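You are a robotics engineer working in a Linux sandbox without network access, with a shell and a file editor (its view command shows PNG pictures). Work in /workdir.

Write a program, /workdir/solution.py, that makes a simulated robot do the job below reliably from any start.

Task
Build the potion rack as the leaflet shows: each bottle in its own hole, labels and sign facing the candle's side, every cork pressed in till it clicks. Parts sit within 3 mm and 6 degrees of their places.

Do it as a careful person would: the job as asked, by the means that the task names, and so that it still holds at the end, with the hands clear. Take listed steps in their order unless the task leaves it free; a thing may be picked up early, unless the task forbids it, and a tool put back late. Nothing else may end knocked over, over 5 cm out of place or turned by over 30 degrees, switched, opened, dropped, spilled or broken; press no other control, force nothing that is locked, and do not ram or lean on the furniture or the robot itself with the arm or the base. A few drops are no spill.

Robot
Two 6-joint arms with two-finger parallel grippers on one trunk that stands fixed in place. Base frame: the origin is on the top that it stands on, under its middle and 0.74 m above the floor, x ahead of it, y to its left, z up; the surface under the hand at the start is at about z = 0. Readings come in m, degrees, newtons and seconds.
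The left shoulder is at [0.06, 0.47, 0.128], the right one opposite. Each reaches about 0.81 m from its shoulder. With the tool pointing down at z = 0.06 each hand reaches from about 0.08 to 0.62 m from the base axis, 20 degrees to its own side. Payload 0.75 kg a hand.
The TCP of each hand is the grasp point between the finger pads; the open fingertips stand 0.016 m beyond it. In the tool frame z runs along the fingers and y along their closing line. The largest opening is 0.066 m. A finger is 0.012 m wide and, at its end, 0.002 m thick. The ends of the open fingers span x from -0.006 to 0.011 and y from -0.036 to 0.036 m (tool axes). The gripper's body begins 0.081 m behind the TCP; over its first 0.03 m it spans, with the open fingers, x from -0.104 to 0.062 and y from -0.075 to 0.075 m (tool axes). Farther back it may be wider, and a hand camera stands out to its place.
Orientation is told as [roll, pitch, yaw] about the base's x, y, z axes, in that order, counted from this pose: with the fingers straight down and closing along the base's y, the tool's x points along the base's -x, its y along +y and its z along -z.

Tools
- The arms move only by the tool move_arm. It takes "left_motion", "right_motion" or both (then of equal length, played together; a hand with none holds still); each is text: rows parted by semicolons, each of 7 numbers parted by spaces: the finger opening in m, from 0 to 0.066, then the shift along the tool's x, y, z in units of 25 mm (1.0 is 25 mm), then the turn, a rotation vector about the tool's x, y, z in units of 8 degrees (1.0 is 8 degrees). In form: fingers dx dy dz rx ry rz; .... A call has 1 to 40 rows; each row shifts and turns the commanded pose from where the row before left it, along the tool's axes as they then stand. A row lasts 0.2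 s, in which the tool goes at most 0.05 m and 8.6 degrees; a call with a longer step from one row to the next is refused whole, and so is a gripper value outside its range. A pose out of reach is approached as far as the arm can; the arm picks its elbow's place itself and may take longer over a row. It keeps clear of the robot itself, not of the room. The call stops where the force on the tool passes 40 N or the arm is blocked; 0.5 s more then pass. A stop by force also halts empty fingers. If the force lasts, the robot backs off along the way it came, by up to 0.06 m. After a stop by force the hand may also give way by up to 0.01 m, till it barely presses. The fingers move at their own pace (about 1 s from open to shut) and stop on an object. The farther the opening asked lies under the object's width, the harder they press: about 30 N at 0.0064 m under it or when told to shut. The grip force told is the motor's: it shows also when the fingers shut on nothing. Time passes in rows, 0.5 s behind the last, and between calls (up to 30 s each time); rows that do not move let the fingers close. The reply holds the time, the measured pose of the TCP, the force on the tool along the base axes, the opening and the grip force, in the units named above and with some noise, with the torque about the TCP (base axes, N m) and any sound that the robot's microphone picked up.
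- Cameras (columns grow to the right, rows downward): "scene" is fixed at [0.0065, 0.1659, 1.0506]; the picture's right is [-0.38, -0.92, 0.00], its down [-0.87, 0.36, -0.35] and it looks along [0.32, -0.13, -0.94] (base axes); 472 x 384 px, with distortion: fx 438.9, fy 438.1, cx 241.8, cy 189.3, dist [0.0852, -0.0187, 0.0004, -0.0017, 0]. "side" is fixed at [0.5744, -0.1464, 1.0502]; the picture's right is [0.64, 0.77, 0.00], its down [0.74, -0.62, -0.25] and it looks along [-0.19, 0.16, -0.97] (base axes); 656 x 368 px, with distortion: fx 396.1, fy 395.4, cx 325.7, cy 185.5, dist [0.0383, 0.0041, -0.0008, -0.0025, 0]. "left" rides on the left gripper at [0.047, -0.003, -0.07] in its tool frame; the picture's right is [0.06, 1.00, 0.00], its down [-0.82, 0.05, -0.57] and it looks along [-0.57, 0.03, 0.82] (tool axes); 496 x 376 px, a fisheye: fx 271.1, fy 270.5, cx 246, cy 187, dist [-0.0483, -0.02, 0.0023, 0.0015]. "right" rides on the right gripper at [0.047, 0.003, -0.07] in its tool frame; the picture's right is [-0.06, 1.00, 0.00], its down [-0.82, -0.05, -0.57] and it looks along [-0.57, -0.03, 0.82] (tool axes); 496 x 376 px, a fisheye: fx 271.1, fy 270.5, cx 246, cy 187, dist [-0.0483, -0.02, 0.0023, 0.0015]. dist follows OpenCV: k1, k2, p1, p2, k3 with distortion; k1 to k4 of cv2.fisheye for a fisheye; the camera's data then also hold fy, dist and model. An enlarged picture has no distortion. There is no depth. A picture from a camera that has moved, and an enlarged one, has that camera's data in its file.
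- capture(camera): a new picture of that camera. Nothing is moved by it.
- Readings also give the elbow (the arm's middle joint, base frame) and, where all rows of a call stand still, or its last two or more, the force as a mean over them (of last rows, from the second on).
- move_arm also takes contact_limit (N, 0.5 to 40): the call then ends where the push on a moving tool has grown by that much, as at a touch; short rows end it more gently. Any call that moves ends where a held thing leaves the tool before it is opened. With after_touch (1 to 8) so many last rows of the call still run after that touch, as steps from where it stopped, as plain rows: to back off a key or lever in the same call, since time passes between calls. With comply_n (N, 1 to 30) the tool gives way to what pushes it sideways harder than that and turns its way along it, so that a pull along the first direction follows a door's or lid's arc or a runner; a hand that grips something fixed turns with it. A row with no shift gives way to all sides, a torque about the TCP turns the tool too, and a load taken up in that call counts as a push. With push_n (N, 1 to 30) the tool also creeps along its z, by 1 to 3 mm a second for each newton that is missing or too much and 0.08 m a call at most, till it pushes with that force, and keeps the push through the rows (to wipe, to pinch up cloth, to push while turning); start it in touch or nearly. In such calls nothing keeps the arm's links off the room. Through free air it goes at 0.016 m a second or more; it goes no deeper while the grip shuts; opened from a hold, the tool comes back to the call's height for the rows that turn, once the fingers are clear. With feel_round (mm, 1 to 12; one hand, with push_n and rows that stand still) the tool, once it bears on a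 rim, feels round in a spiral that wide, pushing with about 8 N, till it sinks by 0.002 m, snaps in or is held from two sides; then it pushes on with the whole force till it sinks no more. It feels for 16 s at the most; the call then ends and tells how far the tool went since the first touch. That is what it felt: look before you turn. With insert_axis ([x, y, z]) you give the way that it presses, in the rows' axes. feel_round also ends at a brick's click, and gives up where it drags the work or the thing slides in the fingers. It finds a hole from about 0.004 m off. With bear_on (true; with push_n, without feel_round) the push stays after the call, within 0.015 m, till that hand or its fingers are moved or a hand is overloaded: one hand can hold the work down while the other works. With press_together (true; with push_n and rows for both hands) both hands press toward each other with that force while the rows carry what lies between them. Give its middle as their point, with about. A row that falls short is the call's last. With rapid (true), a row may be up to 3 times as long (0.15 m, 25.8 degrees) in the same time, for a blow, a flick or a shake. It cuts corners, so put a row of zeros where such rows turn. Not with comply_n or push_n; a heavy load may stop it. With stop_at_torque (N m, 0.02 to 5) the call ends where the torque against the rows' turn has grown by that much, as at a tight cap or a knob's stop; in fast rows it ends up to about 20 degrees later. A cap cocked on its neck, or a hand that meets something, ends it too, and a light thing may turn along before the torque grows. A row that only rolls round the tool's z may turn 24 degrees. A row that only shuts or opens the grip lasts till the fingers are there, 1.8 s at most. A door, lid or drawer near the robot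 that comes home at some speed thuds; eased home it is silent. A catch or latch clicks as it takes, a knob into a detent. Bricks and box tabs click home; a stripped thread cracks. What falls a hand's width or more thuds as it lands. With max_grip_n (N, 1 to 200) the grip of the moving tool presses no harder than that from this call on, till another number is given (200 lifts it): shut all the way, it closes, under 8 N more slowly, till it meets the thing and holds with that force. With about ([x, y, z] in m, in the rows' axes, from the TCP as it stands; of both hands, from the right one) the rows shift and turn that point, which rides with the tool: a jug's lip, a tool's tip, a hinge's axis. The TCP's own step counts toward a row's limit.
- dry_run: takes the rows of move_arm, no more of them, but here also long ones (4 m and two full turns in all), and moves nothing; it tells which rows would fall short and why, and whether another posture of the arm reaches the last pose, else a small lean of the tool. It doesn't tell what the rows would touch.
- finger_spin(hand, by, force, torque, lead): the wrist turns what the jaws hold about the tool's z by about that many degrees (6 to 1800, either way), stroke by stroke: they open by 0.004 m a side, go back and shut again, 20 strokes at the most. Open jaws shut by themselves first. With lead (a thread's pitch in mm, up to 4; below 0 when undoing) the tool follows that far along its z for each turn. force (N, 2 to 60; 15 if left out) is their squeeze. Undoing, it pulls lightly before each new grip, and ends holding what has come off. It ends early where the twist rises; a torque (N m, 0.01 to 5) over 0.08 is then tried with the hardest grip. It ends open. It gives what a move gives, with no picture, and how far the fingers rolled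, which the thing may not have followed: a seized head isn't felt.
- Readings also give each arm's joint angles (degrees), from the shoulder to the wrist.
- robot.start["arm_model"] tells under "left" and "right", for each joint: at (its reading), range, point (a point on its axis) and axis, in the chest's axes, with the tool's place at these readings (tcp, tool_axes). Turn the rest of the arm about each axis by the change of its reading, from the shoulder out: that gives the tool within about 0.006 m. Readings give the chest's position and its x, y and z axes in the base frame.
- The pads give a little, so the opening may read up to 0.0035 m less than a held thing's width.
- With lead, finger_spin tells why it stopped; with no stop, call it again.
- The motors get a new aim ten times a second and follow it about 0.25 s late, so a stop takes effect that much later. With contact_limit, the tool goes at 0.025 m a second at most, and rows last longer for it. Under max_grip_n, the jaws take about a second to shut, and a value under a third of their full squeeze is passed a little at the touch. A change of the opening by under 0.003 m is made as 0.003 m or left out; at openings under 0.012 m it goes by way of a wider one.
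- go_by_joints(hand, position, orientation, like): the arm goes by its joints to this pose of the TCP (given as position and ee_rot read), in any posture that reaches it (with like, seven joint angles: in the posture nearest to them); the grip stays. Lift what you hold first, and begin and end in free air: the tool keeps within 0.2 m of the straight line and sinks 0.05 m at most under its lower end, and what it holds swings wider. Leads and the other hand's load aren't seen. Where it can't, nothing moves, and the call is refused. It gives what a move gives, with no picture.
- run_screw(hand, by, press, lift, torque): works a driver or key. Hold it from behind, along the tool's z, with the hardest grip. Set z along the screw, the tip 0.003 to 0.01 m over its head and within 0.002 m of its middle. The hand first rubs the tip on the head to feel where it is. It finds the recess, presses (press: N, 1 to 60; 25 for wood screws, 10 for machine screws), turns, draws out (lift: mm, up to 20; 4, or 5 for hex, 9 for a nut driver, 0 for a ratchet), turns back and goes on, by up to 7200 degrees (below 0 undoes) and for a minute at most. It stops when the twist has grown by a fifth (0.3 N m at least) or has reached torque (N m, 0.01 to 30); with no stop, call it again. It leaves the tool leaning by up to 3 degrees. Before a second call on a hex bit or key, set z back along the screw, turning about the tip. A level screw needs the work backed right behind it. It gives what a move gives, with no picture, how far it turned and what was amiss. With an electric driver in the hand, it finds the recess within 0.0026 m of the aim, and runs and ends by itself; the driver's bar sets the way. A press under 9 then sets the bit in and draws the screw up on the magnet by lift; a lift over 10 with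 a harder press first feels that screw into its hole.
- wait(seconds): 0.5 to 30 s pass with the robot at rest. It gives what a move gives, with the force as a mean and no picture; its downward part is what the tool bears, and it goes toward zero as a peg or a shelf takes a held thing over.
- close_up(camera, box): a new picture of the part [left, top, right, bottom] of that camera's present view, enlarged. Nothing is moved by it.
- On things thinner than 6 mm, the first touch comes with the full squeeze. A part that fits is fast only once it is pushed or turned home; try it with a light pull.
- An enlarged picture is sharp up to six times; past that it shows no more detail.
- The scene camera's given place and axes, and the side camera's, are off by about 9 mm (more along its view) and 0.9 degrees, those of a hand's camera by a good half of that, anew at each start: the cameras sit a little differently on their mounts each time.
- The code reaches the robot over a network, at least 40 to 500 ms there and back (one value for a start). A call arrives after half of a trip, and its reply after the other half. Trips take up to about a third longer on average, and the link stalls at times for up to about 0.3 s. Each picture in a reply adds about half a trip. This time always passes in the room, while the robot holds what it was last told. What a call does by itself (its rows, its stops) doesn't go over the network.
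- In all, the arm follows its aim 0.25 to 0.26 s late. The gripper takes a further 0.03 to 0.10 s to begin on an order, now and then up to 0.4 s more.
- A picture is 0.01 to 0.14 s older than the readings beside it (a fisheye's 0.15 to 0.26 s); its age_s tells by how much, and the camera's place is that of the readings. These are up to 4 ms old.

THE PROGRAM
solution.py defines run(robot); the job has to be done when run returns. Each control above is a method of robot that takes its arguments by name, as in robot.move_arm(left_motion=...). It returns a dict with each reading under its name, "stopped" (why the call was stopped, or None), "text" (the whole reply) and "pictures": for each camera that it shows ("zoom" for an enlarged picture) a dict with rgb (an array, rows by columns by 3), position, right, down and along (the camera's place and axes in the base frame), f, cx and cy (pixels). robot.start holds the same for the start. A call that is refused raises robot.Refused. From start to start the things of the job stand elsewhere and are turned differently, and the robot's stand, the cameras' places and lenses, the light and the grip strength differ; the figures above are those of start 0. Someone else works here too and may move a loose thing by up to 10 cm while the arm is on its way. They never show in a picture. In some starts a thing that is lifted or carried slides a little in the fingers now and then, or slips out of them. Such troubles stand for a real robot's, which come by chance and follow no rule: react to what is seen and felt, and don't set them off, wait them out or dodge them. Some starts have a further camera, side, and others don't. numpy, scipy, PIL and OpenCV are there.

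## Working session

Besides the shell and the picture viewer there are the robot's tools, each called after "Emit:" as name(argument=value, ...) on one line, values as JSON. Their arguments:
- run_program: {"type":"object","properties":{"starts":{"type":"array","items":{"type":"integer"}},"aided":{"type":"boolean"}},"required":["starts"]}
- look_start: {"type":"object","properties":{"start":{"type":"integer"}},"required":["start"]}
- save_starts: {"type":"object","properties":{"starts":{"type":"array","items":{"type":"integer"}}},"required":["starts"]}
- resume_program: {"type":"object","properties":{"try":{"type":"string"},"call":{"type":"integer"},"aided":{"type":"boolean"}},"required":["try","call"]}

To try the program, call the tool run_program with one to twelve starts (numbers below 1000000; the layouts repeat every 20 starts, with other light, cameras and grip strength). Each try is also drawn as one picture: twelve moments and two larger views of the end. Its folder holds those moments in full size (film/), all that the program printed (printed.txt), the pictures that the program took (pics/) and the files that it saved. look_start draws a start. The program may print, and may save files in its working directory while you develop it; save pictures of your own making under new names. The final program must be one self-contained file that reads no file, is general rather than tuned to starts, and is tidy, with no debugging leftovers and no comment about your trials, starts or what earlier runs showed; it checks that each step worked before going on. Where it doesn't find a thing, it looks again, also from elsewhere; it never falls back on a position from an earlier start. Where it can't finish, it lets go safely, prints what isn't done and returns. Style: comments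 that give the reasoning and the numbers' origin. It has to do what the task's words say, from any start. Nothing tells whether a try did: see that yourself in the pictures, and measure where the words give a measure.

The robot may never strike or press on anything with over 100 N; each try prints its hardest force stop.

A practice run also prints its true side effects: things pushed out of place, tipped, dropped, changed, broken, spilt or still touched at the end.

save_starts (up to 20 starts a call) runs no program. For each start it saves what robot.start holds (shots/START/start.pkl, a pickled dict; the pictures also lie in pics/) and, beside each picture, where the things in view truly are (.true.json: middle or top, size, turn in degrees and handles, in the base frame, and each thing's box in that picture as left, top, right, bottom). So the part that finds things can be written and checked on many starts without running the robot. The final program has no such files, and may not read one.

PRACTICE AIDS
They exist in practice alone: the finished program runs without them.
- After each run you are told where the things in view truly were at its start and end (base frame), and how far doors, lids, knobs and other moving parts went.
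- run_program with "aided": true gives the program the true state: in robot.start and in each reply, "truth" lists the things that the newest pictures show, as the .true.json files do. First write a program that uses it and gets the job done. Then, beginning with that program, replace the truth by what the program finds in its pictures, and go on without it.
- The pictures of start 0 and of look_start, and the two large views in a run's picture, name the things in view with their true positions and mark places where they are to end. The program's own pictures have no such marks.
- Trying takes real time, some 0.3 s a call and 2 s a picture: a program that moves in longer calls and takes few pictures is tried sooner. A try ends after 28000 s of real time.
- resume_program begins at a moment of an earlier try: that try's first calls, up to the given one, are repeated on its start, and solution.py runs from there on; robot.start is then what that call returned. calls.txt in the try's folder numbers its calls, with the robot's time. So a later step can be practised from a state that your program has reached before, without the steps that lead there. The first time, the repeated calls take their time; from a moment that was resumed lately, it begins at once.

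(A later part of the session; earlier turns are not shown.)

```bash
cd /workdir && cat src/40_vision.py src/50_arm.py
```

```text
# ------------------------------------------------------------------ fitting shapes to pictures

OPPONENT = np.array([[1 / 3, 1 / 3, 1 / 3], [1, -1, 0], [0.5, 0.5, -1]], np.float32)


def ramp(x, zero, one):
    return np.clip((x - zero) / (one - zero), 0, 1)


def tone_map(rgb, name):
    """Colours are told by u = log(red / green) and v = log(blue / green), which shading leaves alone. With the
    board balanced to BOARD_RGB, wood of any shade lies near u + 0.3 v = 0.2, v < -0.25."""
    log = np.log(rgb + 4)
    u, v, light = log[..., 0] - log[..., 1], log[..., 2] - log[..., 1], rgb.mean(-1)
    return {
        "red": lambda: ramp(u + 0.5 * v, 0.36, 0.52) * ramp(v, 0.1, -0.05) * ramp(u, 0.55, 0.7),
        "green": lambda: ramp(u + 0.3 * v, 0.0, -0.14) * ramp(v, -0.2, -0.35),
        "blue": lambda: ramp(v - u, -0.2, 0.0) * ramp(u, 0.2, 0.1) * ramp(light, 25, 35),
        "purple": lambda: ramp(v + 0.5 * u, 0.16, 0.32) * ramp(v, -0.15, -0.03) * ramp(u, 0.25, 0.35),
        "orange": lambda: ramp(u + 0.3 * v, 0.29, 0.38) * ramp(v, -0.4, -0.55) * ramp(u + 0.5 * v, 0.6, 0.45),
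        "slate": lambda: ramp(v, -0.3, -0.15) * ramp(light, 18, 32) * ramp(np.abs(u - 0.28), 0.25, 0.15),
        "black": lambda: ramp(rgb[..., 0], 90, 55),
    }[name]().astype(np.float32)


class View:
    """An enlarged (so undistorted) picture, and the pose of its camera in the frame that the fits are made in."""

    def __init__(self, picture, T, white=(1, 1, 1), scale=1.0):
        self.picture, self.white, self.scale = picture, white, scale
        rgb = cv2.resize(picture["rgb"].astype(np.float32), None, fx=scale, fy=scale, interpolation=cv2.INTER_AREA)
        self.f, self.centre = picture["f"] * scale, np.array([picture["cx"], picture["cy"]]) * scale - 0.5
        self.rgb = rgb / np.float32(white)
        self.size = np.array(self.rgb.shape[1::-1])
        self.colour = cv2.GaussianBlur(self.rgb, (0, 0), 0.6) @ OPPONENT.T
        self.T, self.tones = T, {}

    def project(self, points):
        local = apply(inv(self.T), points)
        return local[..., :2] / np.maximum(local[..., 2:], 1e-3) * self.f + self.centre

    def depth(self, point):
        return (point - self.T[:3, 3]) @ self.T[:3, 2]

    def ray(self, pixel):
        pixel = np.asarray(pixel, float)
        return np.concatenate([(pixel - self.centre) / self.f, np.ones(pixel.shape[:-1] + (1,))], -1) @ self.T[:3, :3].T

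    def at_height(self, pixel, z):
        ray = self.ray(pixel)
        return self.T[:3, 3] + ray * (z - self.T[2, 3]) / ray[..., 2:]

    def inside(self, pixels, border=0):
        return np.all((pixels >= border) & (pixels <= self.size - 1 - border), axis=-1)

    def tone(self, name):
        """How well each pixel has that colour, from 0 to 1."""
        if name not in self.tones:
            self.tones[name] = tone_map(cv2.GaussianBlur(self.rgb, (0, 0), 1.0), name)
        return self.tones[name]


def sample(image, pixels):
    pixels = np.asarray(pixels, np.float32)
    flat = pixels.reshape(len(pixels), -1, 2)
    values = cv2.remap(image, flat[..., 0], flat[..., 1], cv2.INTER_LINEAR, borderMode=cv2.BORDER_REPLICATE)
    return values.reshape(pixels.shape[:-1] + image.shape[2:])


def unseen(view, points, others, margin=1.5 * MM):
    """Which points lie behind one of the others, a list of (shape, pose)."""
    hidden = np.zeros(len(points), bool)
    eye, rays = view.T[:3, 3], unit(points - view.T[:3, 3])
    for shape, T in others:
        to_middle = apply(T, shape.middle) - eye
        near = np.linalg.norm(np.cross(rays, to_middle), axis=1) < shape.radius + 2 * margin
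        if near.any():
            hidden[near] |= shape.hides(apply(inv(T), eye), apply(inv(T), points[near]), margin)
    return hidden


class Outline:
    """Points along those edges of a shape that a view shows."""

    def __init__(self, view, shape, T, others=(), count=260):
        E = shape.edges
        eye = apply(inv(T), view.T[:3, 3])
        front1, front2 = (np.sum((eye - E[:, :3]) * E[:, k:k + 3], 1) > 0 for k in (6, 9))
        a, b = view.project(apply(T, E[:, :3])), view.project(apply(T, E[:, 3:6]))
        ahead = np.minimum(view.depth(apply(T, E[:, :3])), view.depth(apply(T, E[:, 3:6]))) > 0.01
        framed = np.all((np.maximum(a, b) > 0) & (np.minimum(a, b) < view.size), axis=1)
        shown = ahead & framed & ((front1 != front2) | (front1 & (E[:, 12] == 0)))
        length = np.where(shown, np.linalg.norm(b - a, axis=1), 0)
        ends = np.cumsum(length)
        along = np.arange(2.0, ends[-1], np.clip(ends[-1] / count, 3.0, 9.0))
        i = np.searchsorted(ends, along)
        t = 1 - (ends[i] - along) / length[i]
        local = E[i, :3] + t[:, None] * (E[i, 3:6] - E[i, :3])
        lifted = local + 0.3 * MM * unit(E[i, 6:9] + E[i, 9:12])
        pixels = view.project(apply(T, local))
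        keep = view.inside(pixels, 3) & ~shape.hides(eye, lifted, -0.05 * MM)
        keep[keep] = ~unseen(view, apply(T, lifted[keep]), others)
        alike = [other for other in others if shape.tone and other[0].tone == shape.tone]    # no edge shows against these
        keep[keep] = ~unseen(view, apply(T, eye + 9 * (local[keep] - eye)), alike)
        i, self.local, self.pixels = i[keep], local[keep], pixels[keep]
        normal = unit(b - a)[i][:, ::-1] * (1, -1)
        outward = view.project(apply(T, lifted[keep])) - self.pixels
        self.normal = normal * np.where(np.sum(normal * outward, 1) < 0, -1, 1)[:, None]
        self.rim = (front1 != front2)[i]                       # on the silhouette, as against a crease
        self.brink = np.sum(E[i, 6:9] * E[i, 9:12], 1) < -0.99  # of a face, with its own shaded wall perhaps beyond
        self.tones = E[i, 13].astype(int)
        self.view, self.shape, self.index, self.t = view, shape, i, t[keep]

    def __len__(self):
        return len(self.local)

    def slopes(self, T):
        """How far each point moves along its normal, in pixels, for a nudge of the pose."""
        points = apply(T, self.local)
        local = apply(inv(self.view.T), points)
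        z = local[:, 2:]
        across = np.c_[self.normal, -np.sum(self.normal * local[:, :2], 1, keepdims=True) / z] * self.view.f / z
        across = across @ self.view.T[:3, :3].T
        return np.c_[np.cross(points - T[:3, 3], across), across]

    def evidence(self, reach):
        """For each point and each whole-pixel offset along its normal, how much it looks like that edge (0 to 1),
        and the offset refined to a part of a pixel. Averaging along the edge mutes stripes and dots."""
        steps = np.arange(-reach - 2, reach + 3)
        line = self.pixels[:, None] + steps[:, None] * self.normal[:, None]
        tangent = self.normal[:, None, ::-1] * (1, -1)
        profile = sum(sample(self.view.colour, line + k * tangent) for k in (-2.5, -1.2, 0, 1.2, 2.5)) / 5
        step = np.linalg.norm(profile[:, 2:] - profile[:, :-2], axis=2)
        before, peak, after = step[:, :-2], step[:, 1:-1], step[:, 2:]
        contrast = peak / (profile[:, 2:-2, 0] + 25)
        score = contrast ** 2 / (contrast ** 2 + 0.06 ** 2) * (peak >= before) * (peak > after)
        darker = ramp(profile[:, 4:, 0] / (profile[:, :-4, 0] + 1), 0.8, 0.6)
        for tone in set(self.tones) - {0}:
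            own = self.tones == tone
            inner, outer = (sample(self.view.tone(TONES[tone]), line[own, 2:-2] + k * self.normal[own, None])
                            for k in (-2.5, 2.5))
            ends = np.maximum(1 - 0.85 * outer, darker[own] * self.brink[own, None])
            if TONES[tone] == "black":          # shade looks black too, but less so
                ends = 0.4 + 0.6 * ramp((profile[own, 4:, 0] + 3) / (profile[own, :-4, 0] + 3), 1.05, 1.3)
            score[own] *= np.where(self.rim[own, None], inner * ends, 0.5 * np.minimum(inner, outer))
        fine = 0.5 * (after - before) / np.maximum(2 * peak - before - after, 1e-6)
        return score * self.view.inside(line[:, 2:-2], 1), steps[2:-2] + fine.clip(-0.5, 0.5)

    def slide(self, reach):
        """The shift in the picture, within reach pixels, at which the edges are best met, and how well."""
        score = self.evidence(int(reach * 1.42) + 2)[0].astype(np.float32)
        score = cv2.GaussianBlur(cv2.dilate(score, np.ones((1, 3))), (7, 1), 1.2)
        grid = np.arange(-reach, reach + 1, 1 + reach // 30)
        shifts = np.stack(np.meshgrid(grid, grid), -1).reshape(-1, 2)
        columns = np.rint(self.normal @ shifts.T).astype(int) + score.shape[1] // 2
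        total = np.take_along_axis(score, columns, 1).mean(0) * (1 - 0.1 * np.sum(shifts ** 2, 1) / reach ** 2)
        return shifts[total.argmax()], total.max()


class Fit:
    """A shape's pose from the edges in some views. info is what the pictures alone tell about it (an inverse
    covariance), support the share of the silhouette that was found where the pose puts it."""

    def __init__(self, shape, guess, cov, views, others=(), start=None, widest=5.0):
        self.T, self.info, self.pull = (guess if start is None else start), np.zeros((6, 6)), np.zeros(6)
        self.support, self.count, self.cov = 0.0, 0, cov
        prior = np.linalg.inv(cov)
        for width in np.geomspace(widest, 1, 1 + round(2.5 * math.log(widest))):
            self.outlines = [o for o in (Outline(v, shape, self.T, others) for v in views) if len(o) >= 8]
            if not self.outlines:
                self.support = 0.0
                return
            J, offset, weight = (np.concatenate(x) for x in zip(*(self.match(o, width) for o in self.outlines)))
            off, d = gap(self.T, guess), np.zeros(6)
            for _ in range(4):
                # Neighbouring points err together, so each counts as if it were good to 1.5 pixels only.
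                w = weight / (1 + ((offset - J @ d) / (0.6 * width)) ** 2) / 1.5 ** 2
                self.info = J.T @ (J * w[:, None])
                d = np.linalg.solve(self.info + prior, J.T @ (w * offset) - prior @ off)
            self.T, left = nudge(self.T, d), offset - J @ d
            self.pull, self.cov = J.T @ (w * left), np.linalg.inv(self.info + prior)
            rim = np.concatenate([o.rim for o in self.outlines])
            self.found = (weight > 0.2) & (np.abs(left) < 1.5)
            self.count, self.support = int(self.found.sum()), self.found[rim].sum() / max(rim.sum(), 12)

    def match(self, outline, width):
        score, offset = outline.evidence(int(2.5 * width) + 1)
        best = np.argmax(score * np.exp(-0.5 * (offset / (1.5 * width)) ** 2), 1)
        rows = np.arange(len(best))
        return outline.slopes(self.T), offset[rows, best], score[rows, best]


def locate(shape, guess, cov, views, others=(), starts=None, keep=2):
    """Fit a shape whose pose is known only roughly: first slide each starting pose over the first picture, as far
    as cov allows, then refine the most promising ones."""
    view, slid = views[0], []
    for T in starts or [guess]:
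        outline = Outline(view, shape, T, others, 160)
        if len(outline) >= 8:
            J = outline.slopes(T)
            wander = np.sqrt(np.percentile(np.sum(J[:, 3:] @ cov[3:, 3:] * J[:, 3:], 1), 80))
            pixels, score = outline.slide(int(np.clip(2.5 * wander, 6, 110)))
            depth = view.depth(apply(T, outline.local.mean(0)))
            slid.append((score, pose(T[:3, :3], T[:3, 3] + view.T[:3, :2] @ pixels * depth / view.f), T))
    slid.sort(key=lambda s: -s[0])
    best = None
    for start, T, widest in [(start, T, 5) for _, start, T in slid[:keep]] + [(guess, guess, 5), (guess, guess, 16)]:
        fit = Fit(shape, T, cov, views, others, start, widest)
        best = fit if best is None or fit.support > best.support else best
        if best.support > 0.93:
            break
    return best


# ------------------------------------------------------------------ the arms

CHEST = np.array([0, 0, 0.128])
UPPER_ARM, FOREARM, HAND = 0.3059, 0.3, 0.1997      # link lengths out of robot.start["arm_model"]
LINK = np.array([[0, 0, 1.0], [0, 1, 0], [-1, 0, 0]])
# Joints as used here: bearing, upper arm's rise, elbow's bend, forearm's roll, wrist's bend, hand's roll. The
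# limits keep some degrees inside the arm's own, and off the straight elbow and wrist, where control is lost.
LOWEST = np.array([-165, 14, 24, -150, 14, -168])
HIGHEST = np.array([165, 150, 155, 150, 120, 168])
# How far the readings may be off (degrees, mm): joint zeros, sag under the links' weight, the stand, the camera.
ERROR_SIZES = np.r_[[2.0] * 6, [1.0] * 7, 0.5, 0.5, 1.5, 10, 10, 4, [0.6] * 3, [5.0] * 3]
# By how many degrees each joint trails its command when it falls and when it rises; refined as the arm moves.
TRAIL = np.array([[-0.12, 0.1, -0.5, -0.15, -0.2, -0.2], [0.12, 1.8, 0.05, 0.15, 0.2, 0.2]])


class Failure(Exception):
    """A step did not work; whoever catches this looks again and tries anew, or gives up."""


def camera_pose(picture):
    return pose(np.array([picture["right"], picture["down"], picture["along"]]).T, picture["position"])


class Arm:
    """One arm. The robot is told poses as its motors read them; all other poses here are true ones, got from the
    readings by way of a model of their errors."""

    def __init__(self, robot, side):
        self.robot, self.side, self.sign = robot, side, 1 if side == "left" else -1
        self.shoulder = CHEST + robot.start["arm_model"][side]["point"][1]
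        self.lens = robot.start["pictures"][side]
        self.errors, self.white = np.zeros(len(ERROR_SIZES)), np.ones(3)
        self.note(robot.start)
        self.aim, self.grip, self.trail = self.read, self.opening, TRAIL.copy()
        self.given_mount = inv(self.read) @ camera_pose(self.lens)
        self.home = pose(DOWN, (0.24, 0.36 * self.sign, 0.24))
        self.held, self.hold = None, None       # the part in the fingers, and its pose in the tool frame

    def note(self, reply):
        self.reply = reply
        self.read = pose(rot("zyx", *reply[self.side + "_ee_rot"][::-1]) @ DOWN, reply[self.side + "_position"])
        self.q = self.backward(self.read)
        self.opening, self.force = reply[self.side + "_opening"], np.array(reply[self.side + "_contact_force"])

    def forward(self, q):
        elbow, wrist = self.joints_at(q)
        R = rot("zyxyx", q[0], q[2] - q[1], *q[3:]) @ LINK
        return pose(R, wrist + HAND * R[:, 2])

    def joints_at(self, q):
        elbow = self.shoulder + UPPER_ARM * rot("zy", q[0], -q[1])[:, 0]
        return elbow, elbow + FOREARM * rot("zy", q[0], q[2] - q[1])[:, 0]

    def backward(self, T):
        """The joint readings for a pose, or for a stack of poses."""
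        (x, y, z), tool = (T[..., :3, 3] - HAND * T[..., :3, 2] - self.shoulder).T, T[..., :3, :3].T
        cosine = (x * x + y * y + z * z - UPPER_ARM ** 2 - FOREARM ** 2) / (2 * UPPER_ARM * FOREARM)
        bearing, bend = np.arctan2(y, x), np.arccos(np.clip(cosine, -1, 1))
        rise = np.arctan2(z, np.hypot(x, y)) + np.arctan2(FOREARM * np.sin(bend), UPPER_ARM + FOREARM * np.cos(bend))
        c, s = np.cos(bearing), np.sin(bearing)
        out, side = c * tool[:, 0] + s * tool[:, 1], c * tool[:, 1] - s * tool[:, 0]
        c, s = np.cos(bend - rise), np.sin(bend - rise)
        along, up = c * out - s * tool[:, 2], s * out + c * tool[:, 2]      # the tool's axes in the forearm's
        return np.degrees([bearing, rise, bend, np.arctan2(side[2], -up[2]), np.arccos(np.clip(along[2], -1, 1)),
                           np.arctan2(along[1], -along[0])]).T

    def model(self, q, errors=None):
        """The tool's true pose at these joint readings. Each joint sags by the levers of the weights beyond it."""
        e = self.errors if errors is None else errors
        along, across = (self.forward(q)[:3, 2] @ rot("z", q[0]))[:2]
        upper, fore = np.cos(np.radians([q[1], q[1] - q[2]]))
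        sag = [0, e[6] * upper + e[7] * fore + e[8] * along, e[9] * fore + e[10] * along, e[11] * across, e[12] * along, 0]
        R = turn(np.radians(e[13:16]))
        return pose(R, self.shoulder - R @ self.shoulder + e[16:19] * MM) @ self.forward(q + e[:6] + sag)

    def mount(self, errors=None):
        e = self.errors if errors is None else errors
        return nudge(self.given_mount, np.r_[np.radians(e[19:22]), e[22:] * MM])

    def to_read(self, T):
        """What the robot reads when its tool truly is at T."""
        R = T
        for _ in range(3):
            R = T @ inv(self.model(self.backward(R))) @ R
        return R

    @property
    def T(self):
        return self.model(self.q)

    def play(self, aims, grip=None, **options):
        """Take the commanded pose through these, a row each. Tells why the robot stopped, if it did."""
        self.grip = self.grip if grip is None else float(np.clip(grip, 0, 0.066))
        rows = []
        for B in aims:
            for T in line(self.aim, B, 0.045, 8):
                step = inv(self.aim) @ T
                numbers = self.grip, *step[:3, 3] / 0.025, *np.degrees(rotvec(step[:3, :3])) / 8
                rows.append(" ".join(f"{x:.5f}" for x in numbers))
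                self.aim = T
        for i in range(0, len(rows), 40):
            self.note(self.robot.move_arm(**{self.side + "_motion": "; ".join(rows[i:i + 40])}, **options))
            if self.reply["stopped"] or "measured one" in self.reply["text"]:
                self.aim = self.read
                return self.reply["stopped"] or "fell short"
        return None

    def sync(self):
        """Make the commanded pose a known one: this is the only call that takes an absolute pose."""
        angles = Rotation.from_matrix(self.read[:3, :3] @ DOWN).as_euler("xyz", degrees=True)
        self.aim = self.read
        self.note(self.robot.go_by_joints(hand=self.side, position=self.read[:3, 3].tolist(), orientation=angles.tolist()))

    def drive(self, path, free=True, **options):
        """Take the joints through these readings. Friction lets each trail its command, so the command leads by
        that much, in the direction in which the joint is going."""
        last, lead, aims = self.q, self.backward(self.aim) - self.q, []
        run = np.zeros(6)
        for i, q in enumerate(path):
            ahead = path[min(i + 2, len(path) - 1)] - last
            lead = np.where(np.abs(ahead) < 0.06, lead, np.where(ahead > 0, self.trail[1], self.trail[0]))
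            run = np.where(run * (q - last) < 0, 0, run) + q - last
            aims.append(self.forward(q + lead))
            last = q
        stopped = self.play(aims + aims[-1:], **options)
        lag = self.backward(self.aim) - self.q
        if not stopped and free:
            self.trail += 0.3 * np.array([run < -1, run > 1]) * np.clip(lag - self.trail, -0.8, 0.8)
        return stopped

    def joints_for(self, T):
        return self.backward(self.to_read(T))

    def move(self, T, step=0.01, **options):
        """Go straight to a true pose."""
        return self.drive([self.joints_for(P) for P in line(self.T, T, step, 5)], **options)

    def follow(self, legs):
        """Go along lists of true poses, with a still row after each so that the corners aren't cut."""
        return self.drive([self.joints_for(T) for leg in legs for T in leg + leg[-1:] * (len(leg) > 1)])

    def joint_steps(self, point, target):
        """By how much the three big joints must turn to bring a point of the tool frame to a target."""
        steps = np.zeros(3)
        for _ in range(2):
            q = self.q + np.r_[steps, 0, 0, 0]
            at = apply(self.model(q), point)
            J = np.array([apply(self.model(q + d), point) - at for d in 0.1 * np.eye(6)[:3]]).T / 0.1
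            steps += np.linalg.solve(J, target - at)
        return steps, J

    def steer(self, point, target, within, height):
        """Bring a point of the tool frame to a target, within tolerances sideways and in height. Only the big
        joints are used, since those of the wrist stick and then jump by 2 mm."""
        for self.count in range(16):
            error = target - apply(self.T, point)
            if math.hypot(*error[:2]) < within and abs(error[2]) < height:
                return True
            steps, J = self.joint_steps(point, target)
            if abs(steps[1]) * np.linalg.norm(J[:, 1]) < height:     # the shoulder has the most slack: spare it
                steps = np.insert(np.linalg.lstsq(J[:, ::2] * [[1], [1], [0.2]], error * (1, 1, 0.2))[0], 1, 0)
            steps = np.r_[steps * (np.abs(steps) * np.linalg.norm(J, axis=0) > 0.5 * within), 0, 0, 0]
            aim, way = self.backward(self.aim), np.sign(steps)
            slack = np.maximum(way * (self.q + np.where(way > 0, self.trail[1], self.trail[0]) - aim), 0)
            if self.play([self.forward(aim + 0.7 * steps + 0.5 * way * slack)]):
                break
        return False

    def push_joints(self, steps, rows=1, share=0.5):
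        """Turn joints by small steps, and by a share of the slack if they aren't yet pulling that way."""
        aim, way = self.backward(self.aim), np.sign(steps)
        aim += share * way * np.maximum(way * (self.q + np.where(way > 0, self.trail[1], self.trail[0]) - aim), 0)
        return self.play([self.forward(aim + np.multiply(steps, (i + 1) / rows)) for i in range(rows)])

    def relax(self, joints):
        aim = self.backward(self.aim)
        aim[joints] = (self.q + self.trail.mean(0))[joints]
        self.play([self.forward(aim)])

    def line_up(self, point, target, within, above):
        for self.count in range(24):
            steps, J = self.joint_steps(point, target)
            lever = np.linalg.norm(J, axis=0)
            steps[1] += above / lever[1]
            off = np.abs(steps) * np.linalg.norm(np.cross(J.T, J[:, 1] / lever[1]), axis=1) > within
            off[1] = steps[1] * lever[1] < -1.5 * MM or steps[1] * lever[1] > 0.7 * above
            if not off.any():
                return True
            self.push_joints(np.r_[0.7 * steps * off, 0, 0, 0])
        return False

    def press(self, force, rows, **options):
        """Push straight down with a force for so many rows."""
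        stopped = self.play([self.aim] * rows, push_n=force, insert_axis=(-self.aim[2, :3]).tolist(), **options)
        return stopped

    def fingers(self, opening):
        self.play([self.aim] * 3, opening)

    def box_for(self, low, high):
        """The box in the fisheye picture whose corners, once undistorted, span from low to high (as tangents)."""
        lens = self.lens
        K, dist = np.array([[lens["f"], 0, lens["cx"]], [0, lens["fy"], lens["cy"]], [0, 0, 1.0]]), np.array(lens["dist"], float)
        asked, size = np.array([low, high]), np.array(lens["rgb"].shape[1::-1])
        for _ in range(6):
            box = cv2.fisheye.distortPoints(asked[None], K, dist)[0].clip([[0, 0], [30, 30]], [size - 30, size])
            got = cv2.fisheye.undistortPoints(np.array([list(itertools.product(*box.T))]), K, dist)[0]
            asked += 0.5 * np.clip([low - got.min(0), high - got.max(0)], -0.3, 0.3)
        return np.r_[box[0], np.maximum(box[1], box[0] + 30)]

    def look(self, points=None, margin=0.0):
        """An enlarged picture of these points with a margin (m) round them, or of all that lies before the fingers."""
        box = np.array([75, 0, 420, 200])
        if points is not None:
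            local = apply(inv(self.T @ self.mount()), np.reshape(points, (-1, 3)))
            depth = np.maximum(local[:, 2:], 0.03)
            low, high = (((local[:, :2] + k * margin) / depth).clip((-1.3, -0.85), (1.3, 0.85)) for k in (-1, 1))
            box = self.box_for(low.min(0), high.max(0))
        picture = self.robot.close_up(camera=self.side, box=[int(x) for x in box])["pictures"]["zoom"]
        self.q = self.backward(camera_pose(picture) @ inv(self.given_mount))
        # The shapes are good to 0.2 mm, which is to stay within a pixel.
        scale = 1.0 if points is None else min(1.0, 5000 * np.median(depth) / picture["f"])
        view = View(picture, self.T @ self.mount(), self.white, scale)
        view.q, view.opening, view.mount = self.q, self.opening, self.mount()
        return view

    def eye_on(self, point, R, distance, off=12):
        """The tool pose, turned as R, at which the camera has a point so many degrees off the tool's direction."""
        return pose(R, point - R @ (rot("y", -off)[:, 2] * distance + self.mount()[:3, 3]))
```

```bash
cd /workdir && cat src/55_calibrate.py src/60_room.py src/62_kinds.py src/70_bench.py src/72_plan.py src/75_hands.py
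```

```text
# ------------------------------------------------------------------ finding the readings' errors

def fingers_in(view):
    """The fingers as they hide things in this view."""
    return fingers_shape(view.opening), view.T @ inv(view.mount)


class Calibration:
    """Fits an arm's error model to sightings of its own fingers and of things whose places are known."""

    def __init__(self, arm):
        self.arm, self.sightings, self.cov = arm, [], np.diag(ERROR_SIZES ** 2)

    def camera(self, q, errors):
        """The camera's pose in the room or, with no joint readings given, in the tool frame."""
        return self.arm.mount(errors) if q is None else self.arm.model(q, errors) @ self.arm.mount(errors)

    def slopes(self, q, T):
        """How a thing at T seems to move in the camera's eyes when each error grows by one."""
        now = self.camera(q, self.arm.errors)
        steps = self.arm.errors + 0.01 * np.eye(len(ERROR_SIZES))
        return np.array([gap(now @ inv(self.camera(q, e)) @ T, T) for e in steps]).T / 0.01

    def sight(self, view, shape, T, in_hand=False, others=()):
        """Look for a shape that stands at T, and keep the sighting if it is a clear one."""
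        q = None if in_hand else view.q
        view.mount = self.arm.mount()
        view.T = self.camera(q, self.arm.errors)
        J, noise = self.slopes(q, T), about(spread(0.06, 0.2), view.T, T)
        fit = locate(shape, T, 3 * (J @ self.cov @ J.T + noise), [view], others if in_hand else [fingers_in(view), *others])
        if fit.support > 0.7 and fit.count > 40:
            soften = np.linalg.inv(np.eye(6) + fit.info @ noise)
            self.sightings.append((q, T, view.T, fit.T, soften @ fit.info, soften @ fit.pull))
            self.solve()
        return fit

    def solve(self):
        for _ in range(2):
            A = np.diag(ERROR_SIZES ** -2.0)
            b = -A @ self.arm.errors
            for q, T, eye, seen, info, pull in self.sightings:
                off = gap(eye @ inv(self.camera(q, self.arm.errors)) @ T, seen)
                J, weight = self.slopes(q, T), 1 / math.sqrt(1 + off @ info @ off / 30)
                A += weight * J.T @ info @ J
                b += weight * J.T @ (pull - info @ off)
            self.cov = np.linalg.inv(A)
            self.arm.errors = self.arm.errors + self.cov @ b

# ------------------------------------------------------------------ keeping clear of things

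def skin(sections, step):
    """Points, about step mm apart, on the walls between four-cornered sections."""
    points = []
    for low, high in zip(sections, sections[1:]):
        for t in np.linspace(0, 1, 2 + int(np.abs(high - low).max() / step)):
            ring = low + t * (high - low)
            for a, b in zip(ring, np.roll(ring, -1, 0)):
                points += list(np.linspace(a, b, 1 + int(np.linalg.norm(b - a) / step), endpoint=False))
    return np.array(points) * MM


def box_skin(corners, step):
    low, high = corners[:4], corners[4:]
    return skin([0 * low + low.mean(0), low, high, 0 * high + high.mean(0)], step)


# The gripper's body in the tool frame: rail, camera with its stalk, the larger camera housing, motor and wrist.
BODY = [block(30, 75, -102, -81), block(16, 10, -97, -72, 46), block(22, 30, -132, -86, -84),
        block(38, 30, -225, -102)]
BODY_POINTS = np.concatenate([box_skin(corners, 16) for corners in BODY])
BODY_ROOM = 7 * MM      # the body is farther from what the camera measures than the fingers are, and less well known
HAND_SHAPE = Shape().solid(np.concatenate(BODY + [block(8, 36, 15, 16)])).done()


@functools.lru_cache(maxsize=None)
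def hand_points(opening):
    """Points on the hand, and how much more room than the fingertips each of them needs."""
    fingers = np.concatenate([skin(sections[k], step) for sections in finger_sections(opening)
                              for k, step in ((slice(0, 3), 9), (slice(2, 4), 4))])
    return np.r_[fingers, BODY_POINTS], np.r_[ramp(fingers[:, 2], 0, -0.06) * 3 * MM, [BODY_ROOM] * len(BODY_POINTS)]


def furniture(plinth):
    """What stands fixed round the plinth, as (shape, pose)."""
    leaflet = Shape().solid([(x, y, z) for y in (-212, 212) for x, z in ((183, -21), (318, 246), (380, -21))])
    holders = Shape()
    for y in (-290, 290):
        holders.solid(block(21, 11, -13, -3, 125, y))
    for y in (-64, 64):
        holders.solid(block(10, 17, -13, -3, 135, y))
    robot = Shape().lathe(52, 0, 52, 20).lathe(45, 0, 45, 900)
    for y in (-470, 470):
        robot.solid(np.r_[np.c_[circle(115, 60, y), [0] * 32], np.c_[circle(80, 60, y), [170] * 32]][::4])
    return [(leaflet.done(), plinth), (holders.done(), plinth), (robot.done(), np.eye(4)), (PLINTH, plinth),
            (BOARD, plinth @ BOARD_AT)]


class Obstacles:
    def __init__(self, things):
        self.things = [(shape, inv(T), *self.bounds(apply(T, shape.points))) for shape, T in things]

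    @staticmethod
    def bounds(points, margin=0.03):
        return points.min(0) - margin, points.max(0) + margin

    def clearance(self, points, room=0.0):
        """The least distance from the points to the table or a thing, told up to about 2 cm."""
        room = np.broadcast_to(room, len(points))
        least, (low, high) = min(0.02, (points[:, 2] - room).min()), self.bounds(points, 0)
        for shape, back, start, end in self.things:
            if np.all(high > start) and np.all(low < end):
                near = np.all((points > start) & (points < end), axis=1)
                if near.any():
                    least = min(least, (shape.distance(apply(back, points[near])) - room[near]).min())
        return least

    def hand(self, T, opening):
        points, room = hand_points(round(opening, 3))
        return self.clearance(apply(T, points), room)


def strain(q):
    """A cost that grows as joints near their limits, and is infinite past them."""
    spare = np.minimum(q - LOWEST, HIGHEST - q)
    return np.where(spare.min(-1) > 0, np.sum(ramp(spare, 20, 0) ** 2, -1) + 2 * ramp(q[..., 2], 70, 24) ** 2, math.inf)


def lifted(arm, T, height):
    """T brought up to a height, and drawn towards the shoulder as far as the arm's reach demands."""
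    T = raised(T, max(0, height - T[2, 3]))
    wrist = T[:3, 3] - HAND * T[:3, 2] - arm.shoulder
    within = math.sqrt(max(0.59 ** 2 - wrist[2] ** 2, 0.01)) / np.linalg.norm(wrist[:2])
    return shift(*wrist[:2] * (min(within, 1) - 1)) @ T


def route(arm, goal, obstacles):
    """Legs of a free way to the goal: up, across by the joints (which also unwinds the wrist), and down."""
    def clearance(poses):
        least = min(obstacles.hand(T, arm.opening) for T in poses)
        if arm.held is not None:
            least = min(least, *(obstacles.clearance(apply(T @ arm.hold, arm.held.kind.skin)) for T in poses))
        return least

    def by_joints(A, B):
        a, b = arm.backward(A), arm.backward(B)
        count = 1 + int(max(np.abs(b - a)[:3].max() / 3, np.abs(b - a).max() / 6))
        return [arm.forward(a + (b - a) * (i + 1) / count) for i in range(count)]

    start, best = arm.T, (-math.inf, None)
    tight = min(clearance([start]), clearance([goal]), 4 * MM) - 1 * MM
    for detour, height in itertools.product((False, True), (0, 0.12, 0.16, 0.2, 0.24, 0.28, 0.32)):
        A, B = lifted(arm, start, height), lifted(arm, goal, height)
        stops = [A, lifted(arm, arm.home, height), B] if detour else [A, B]
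        if any(math.isinf(strain(arm.backward(T))) for T in stops[1:]):
            continue
        legs = [line(start, A, 0.02, 7), *(by_joints(*pair) for pair in zip(stops, stops[1:])), line(B, goal, 0.02, 7)]
        # On the move the arm trails and sags by up to 15 mm.
        spare = min(clearance(sum(legs[1:-1], [A])) - 0.017, clearance(legs[0] + legs[-1]) - tight)
        best = max(best, (spare, legs), key=lambda option: option[0])
        if spare >= 0:
            break
    if best[0] < -0.012:
        raise Failure("no free way for the " + arm.side + " hand")
    return best[1]

# ------------------------------------------------------------------ parts and ways to hold them

PINCH = np.array([2.5, 0, 11]) * MM     # the middle of the patch that grips, 5 mm behind the fingertips
Grasp = collections.namedtuple("Grasp", "T width cost")        # T is the tool's pose in the part's frame
LEANS = (0, 10, -10, 20, -20, 30, -30, 38, -38, 45, -45, 52, -52, 60, -60)


def grasps(point, yaws, width, cost=0.0, leans=LEANS):
    """Grasps at a point (mm), closing along the part's y turned by each yaw, and leaning about that line."""
    turns = [rot("zy", yaw, lean) @ DOWN for yaw in yaws for lean in leans]
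    return [Grasp(pose(R, np.multiply(point, MM) - R @ PINCH), width * MM, cost) for R in turns]


class Kind:
    """entry is how far above its place (mm) a part first meets what takes it, and push the force (N) that sets it
    there. A round part is the same at any yaw."""

    def __init__(self, name, shape, entry, push, ways, is_round=False):
        self.name, self.shape, self.entry, self.push, self.round = name, shape, entry * MM, push, is_round
        self.grasps = [g for g in ways if shape.distance(apply(g.T, BODY_POINTS)).min() > 8 * MM]
        self.turns = np.array([pose(rot("z", yaw)) for yaw in range(0, 360, 15 if is_round else 360)])
        points = np.r_[shape.edges[:, :3], (shape.edges[:, :3] + shape.edges[:, 3:6]) / 2]
        self.skin = points[np.unique((points / 0.005).round(), axis=0, return_index=True)[1]]


SIDES, FACES = (0, 180), (90, 270)
END_KIND = Kind("end", END, 9, 6, grasps((0, 0, 65), SIDES, 6) + grasps((0, 0, 90), SIDES, 6, 1.0))
SHELF_KIND = Kind("shelf", SHELF, 96, 3, grasps((0, 0, 1), SIDES, 15, leans=LEANS[:7]))
SIGN_KIND = Kind("sign", SIGN, 22, 4, grasps((0, 0, 24), FACES, 4))
BOTTLE_KINDS = {c: Kind("bottle", BOTTLES[c], 22, 4, grasps((0, 0, 42), SIDES + FACES, 30)) for c in COLOURS}
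CORK_KIND = Kind("cork", CORK, 8, 6, grasps((0, 0, 15), (0,), 19), True)
CANDLE_KIND = Kind("candle", CANDLE, 8, 4, grasps((0, 0, 32), (0,), 16), True)


class Part:
    """place is its pose in the finished rack, from the middle of the plinth's top; hosts are the parts that take
    it there, if other than the plinth."""

    def __init__(self, name, kind, place, hosts=(), T=None):
        self.name, self.kind, self.shape, self.T = name, kind, kind.shape, T
        self.place, self.hosts, self.placed = shift(*np.multiply(place, MM)), hosts, False

    @property
    def middle(self):
        return apply(self.T, self.shape.middle)


def kit(plinth):
    """The parts in the leaflet's order. The bottles run from left to right as in COLOURS, 46 mm apart."""
    ends = [Part(name + " end", END_KIND, (12, 97 * side, -9), T=plinth @ END_AT[side])
            for name, side in (("right", -1), ("left", 1))]
    shelf = Part("shelf", SHELF_KIND, (12, 0, 18), ends, plinth @ SHELF_AT)
    bottles = [Part(c + " bottle", BOTTLE_KINDS[c], (12, 69 - 46 * i, 0), [shelf]) for i, c in enumerate(COLOURS)]
    corks = [Part(f"cork of the {b.name}", CORK_KIND, b.place[:3, 3] / MM + (0, 0, 58), [b]) for b in bottles]
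    sign = Part("sign", SIGN_KIND, (12, 0, 92), ends, plinth @ SIGN_AT)
    return [*ends, shelf, *bottles, *corks, sign, Part("candle", CANDLE_KIND, (-29, -62, -8))]

# ------------------------------------------------------------------ the bench: what stands where

class Bench:
    def __init__(self, robot):
        self.arms = [Arm(robot, "right"), Arm(robot, "left")]
        self.plinth, self.parts, self.fixed = None, [], []

    def lay_out(self, plinth):
        self.plinth, self.parts, self.fixed = plinth, kit(plinth), furniture(plinth)

    def things(self, *but):
        held = [arm.held for arm in self.arms]
        return [(p.shape, p.T) for p in self.parts if p.T is not None and p not in but and p not in held]

    def obstacles(self, arm, *but):
        others = [(HAND_SHAPE, other.T) for other in self.arms if arm and other is not arm]
        return Obstacles(self.fixed + others + self.things(*but))

    def screens(self, arm, view, *but):
        """All that may hide something in this view."""
        held = [(arm.held.shape, arm.T @ arm.hold)] if arm.held is not None and arm.held not in but else []
        return [fingers_in(view)] + held + self.fixed[:2] + self.things(*but)

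    def travel(self, arm, goal):
        """Take one arm to a pose, with the other one out of the way."""
        for other in self.arms:
            if other is not arm and distance_between(other.T, other.home) > 0.05:
                self.go(other, other.home)
        self.go(arm, goal)

    def go(self, arm, goal):
        stopped = arm.follow(route(arm, goal, self.obstacles(arm)))
        if stopped:
            raise Failure(stopped)

# ------------------------------------------------------------------ choosing hand and grasp

Hold = collections.namedtuple("Hold", "cost T opening")     # T is the part's pose, with the yaw chosen if it is round
Move = collections.namedtuple("Move", "arm grasp start end")


def posture_cost(arm, T):
    """Prefers a tool that points down, on an arm that is well inside its limits."""
    return strain(arm.backward(T)) + (1 + T[..., 2, 2]) * 6


def standoff(part, grasp):
    """How far back along the tool's z the fingertips are clear of the part, with 2 cm to spare."""
    points = apply(inv(grasp.T), part.kind.skin)
    return 0.036 - points[np.abs(points[:, 0]) < 0.035, 2].min()


class Stand:
    """A part at one pose: what it costs each hand to hold it there with each grasp. The part leaves or comes
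    upright by rise, and the hand along its own z."""

    def __init__(self, bench, part, T, rise=0.03, obstacles=None):
        self.part, self.rise, self.known = part, rise, {}
        self.obstacles = obstacles or bench.obstacles(None, part)
        self.poses, self.rough = T @ part.kind.turns, {}
        tools = self.poses @ np.array([g.T for g in part.kind.grasps])[:, None]
        # A round part rolls away unless the fingers close on it level.
        uneven = np.abs(tools[..., 2, 1]) * 10 * part.kind.round
        for arm in bench.arms:
            reach = np.maximum(strain(arm.backward(shift(z=rise) @ tools)), strain(arm.backward(tools @ shift(z=-0.05))))
            self.rough[arm] = posture_cost(arm, tools) + 0.3 * reach + uneven

    def least(self, arm):
        """For each grasp, the cost if nothing were in the way."""
        return self.rough[arm].min(1)

    def hold(self, arm, index):
        if (arm, index) not in self.known:
            grasp, best = self.part.kind.grasps[index], Hold(math.inf, None, None)
            for k in np.argsort(self.rough[arm][index]):
                for play in (16 * MM, 9 * MM):
                    cost, tool = self.rough[arm][index, k] + 0.5 * (play < 0.01), self.poses[k] @ grasp.T
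                    if cost < best.cost:
                        opening = min(grasp.width + play, 0.066)
                        best = min(best, Hold(cost + self.crowding(tool, grasp, opening), self.poses[k], opening),
                                   key=lambda h: h.cost)
            self.known[arm, index] = best
        return self.known[arm, index]

    def crowding(self, tool, grasp, opening):
        back, least = standoff(self.part, grasp), math.inf
        for T in (tool, tool @ shift(z=-back / 2), tool @ shift(z=-back), raised(tool, self.rise)):
            least = min(least, self.obstacles.hand(T, opening))
            if least < 0:
                return math.inf
        return 3 * ramp(least, 5 * MM, 0) ** 2


def best_move(arms, start, end, limit=math.inf):
    """The cheapest way to carry a part from one stand to another in one grasp, as (cost, move)."""
    best, all_grasps = (limit, None), start.part.kind.grasps
    options = [(a + b + g.cost, i, arm) for arm in arms
               for i, (a, b, g) in enumerate(zip(start.least(arm), end.least(arm), all_grasps))]
    for least, i, arm in sorted(options, key=lambda option: option[0]):
        if least >= best[0]:
            break
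        if start.hold(arm, i).cost < best[0]:
            cost = start.hold(arm, i).cost + end.hold(arm, i).cost + all_grasps[i].cost
            if cost < best[0]:
                best = cost, Move(arm, all_grasps[i], start.hold(arm, i), end.hold(arm, i))
    return best

# ------------------------------------------------------------------ picking up and setting in

def must(stopped):
    if stopped:
        raise Failure(stopped)


def pictures_of(arm, points, margin):
    """One enlarged picture of the points, or one of each end if they spread far along the rack."""
    y = points[:, 1] - points[:, 1].mean()
    groups = [points[y < -0.04], points[y > 0.04]] if np.ptp(y) > 0.18 else [points]
    return [arm.look(group, margin) for group in groups]


def measure_hold(bench, arm, views):
    """Find how the part sits in the fingers. Between the pads it can slide and swivel, but hardly turn otherwise."""
    part, T, pinch = arm.held, arm.T @ arm.hold, arm.T @ shift(*PINCH)
    cov, screens = about(spread([2, 3, 1.5], [2, 0.7, 2]), pinch, T), bench.screens(arm, views[0], part)
    fit = locate(part.shape, T, cov, views, screens)
    if fit.support < 0.8:
        slid = [pinch @ pose(rot("y", lean), EZ * z * MM) @ inv(pinch) @ T
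                for lean in (0, -12, 12, -25, 25) for z in (0, -4, 4, -8, 8, -13, 13)]
        fit = max(fit, locate(part.shape, T, cov, views, screens, slid, 5), key=lambda fit: fit.support)
    snap(fit, 'hold ' + part.name)
    print('   hold', part.name, round(fit.support, 2), fmt(gap(inv(arm.T) @ fit.T, arm.hold)))
    arm.hold = inv(arm.T) @ fit.T
    return fit


def look_at_hold(bench, arm):
    return measure_hold(bench, arm, pictures_of(arm, apply(arm.T @ arm.hold, arm.held.shape.points), 0.006))


def measure_place(bench, arm, views):
    """Where the held part's place lies as this arm sees it now: from the rack as a whole, then from the parts that
    take it, which have some play."""
    part, placed = arm.held, [p for p in bench.parts if p.placed]
    rack = Shape().add(PLINTH)
    for p in placed:
        rack.add(p.shape, p.place)
    screens = bench.screens(arm, views[0], *placed)
    fit = locate(rack.done(), bench.plinth, spread(0.5, 2.5), views, screens)
    snap(fit, 'rack ' + part.name)
    print('   rack', round(fit.support, 2), fmt(gap(fit.T, bench.plinth)), fmt(np.sqrt(np.diag(fit.cov))))
    goal, offsets = fit.T @ part.place, []
    for host in part.hosts:
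        T = fit.T @ host.place
        others = screens + [(p.shape, fit.T @ p.place) for p in placed if p is not host]
        own = Fit(host.shape, T, spread([1.0 if host.kind is END_KIND else 0.3, 0.3, 0.3], 0.5), views, others)
        mouth = EZ * (goal[2, 3] + part.kind.entry - T[2, 3])
        snap(own, 'host ' + host.name)
        print('   host', host.name, round(own.support, 2), (1000 * (apply(own.T, mouth) - apply(T, mouth))).round(2))
        offsets.append((apply(own.T, mouth) - apply(T, mouth)) * (own.support > 0.6))
    return fit.T, shift(*np.mean(offsets or [np.zeros(3)], axis=0)) @ goal


def pick(bench, move, part):
    arm, grasp = move.arm, move.grasp
    part.T, back = move.start.T, standoff(part, grasp)
    arm.grip = move.start.opening
    bench.travel(arm, part.T @ grasp.T @ shift(z=-back))
    views = pictures_of(arm, apply(part.T, part.shape.points), 0.012)
    fit = locate(part.shape, part.T, spread([1, 1, 2], 3), views, bench.screens(arm, views[0], part))
    snap(fit, 'pre ' + part.name)
    print('   pre', part.name, round(fit.support, 2), fmt(gap(fit.T, part.T)))
    part.T = fit.T
    T = part.T @ grasp.T
    must(arm.move(T @ shift(z=0.012 - back)))
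    must(arm.move(T, 0.008))
    e = gap(arm.T, T)
    arm.steer(PINCH, apply(T, PINCH), 1.2 * MM, 1.2 * MM)
    print('   at grasp', fmt(e), arm.count, fmt(gap(arm.T, T)))
    arm.fingers(0)
    if abs(arm.opening - grasp.width + 1.0 * MM) > 2.6 * MM:
        raise Failure("the fingers missed the " + part.name)
    arm.held, arm.hold = part, inv(arm.T) @ part.T
    arm.hold[1, 3] -= apply(arm.hold, apply(grasp.T, PINCH))[1]     # the fingers draw the part to their middle
    must(arm.move(raised(arm.T, 0.035), 0.008))
    look_at_hold(bench, arm)


def sight_place(bench, arm, yaw):
    part = arm.held
    mouth = raised(bench.plinth @ part.place, part.kind.entry)
    near = part.shape.points[part.shape.points[:, 2] < 0.012]
    views = pictures_of(arm, np.r_[apply(arm.T @ arm.hold, part.shape.points), apply(mouth, near)], 0.015)
    measure_hold(bench, arm, views)
    return measure_place(bench, arm, views)[1] @ yaw


def try_mouth(arm, mouth, depth):
    """Lower the held part by the shoulder alone, which keeps it on a known arc, till it is that deep in the mouth
    of its place. The arm yields about 1 mm a newton, so giving up when it lags by 5 mm keeps the touch light."""
    tip = arm.hold[:3, 3]
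    q = arm.joints_for(mouth @ inv(arm.hold)) + (0, 1.2, 0, 0, 0, 0)
    must(arm.drive([arm.q + (q - arm.q) * t for t in (0.25, 0.5, 0.75, 1)]))
    arm.line_up(tip, mouth[:3, 3], 0.4 * MM, 2.5 * MM)
    lever, log = np.linalg.norm(arm.joint_steps(tip, mouth[:3, 3])[1][:, 1]), []
    while True:
        log.append(fmt(gap(arm.T @ arm.hold, mouth))[3:].round(1))
        lag = arm.backward(arm.aim)[1] - arm.q[1] - arm.trail[0, 1]
        sunk = apply(arm.T, tip)[2] < mouth[2, 3] - depth
        if sunk or lag * lever < -5 * MM:
            print('      try', arm.count, sunk, *log, arm.force)
            return sunk
        must(arm.push_joints([0, -3 * MM / lever, 0, 0, 0, 0], 2))


def thread(bench, arm, yaw):
    """Get the held part into the mouth of its place; gives the place as this arm sees it."""
    part = arm.held
    foot = part.shape.points[part.shape.points[:, 2] < 0.5 * MM]
    for looks in range(5):
        goal = sight_place(bench, arm, yaw)
        mouth = raised(goal, part.kind.entry)
        for x, y in np.array([(0, 0), (0, -0.6), (0, 0.6)]) * MM:
            if try_mouth(arm, shift(x, y) @ mouth, 4.5 * MM):
                look_at_hold(bench, arm)
                print('   in', fmt(gap(arm.T @ arm.hold, mouth)))
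                if apply(arm.T @ arm.hold, foot)[:, 2].max() < mouth[2, 3] - 2.5 * MM:
                    return goal
                break
        must(arm.move(raised(mouth, 0.028) @ inv(arm.hold), 0.006))
    raise Failure("the " + part.name + " does not go in")


def set_in(bench, move, part):
    arm, yaw = move.arm, inv(bench.plinth @ part.place) @ move.end.T
    bench.travel(arm, raised(move.end.T, part.kind.entry + 0.028) @ inv(arm.hold))
    goal = thread(bench, arm, yaw)
    must(arm.move(goal @ inv(arm.hold), 0.005, free=False))
    print('   down', fmt(gap(arm.T @ arm.hold, goal)), arm.force)
    arm.steer(PINCH, apply(goal @ inv(arm.hold), PINCH), 0.8 * MM, 2 * MM)
    print('   down', arm.count, fmt(gap(arm.T @ arm.hold, goal)), arm.force)
    let_go(arm, move.end.opening, standoff(part, move.grasp))
    part.T, part.placed = bench.plinth @ part.place, True


def let_go(arm, opening, back):
    arm.fingers(opening)
    arm.held = None
    must(arm.move(arm.T @ shift(z=-back), 0.008))
```

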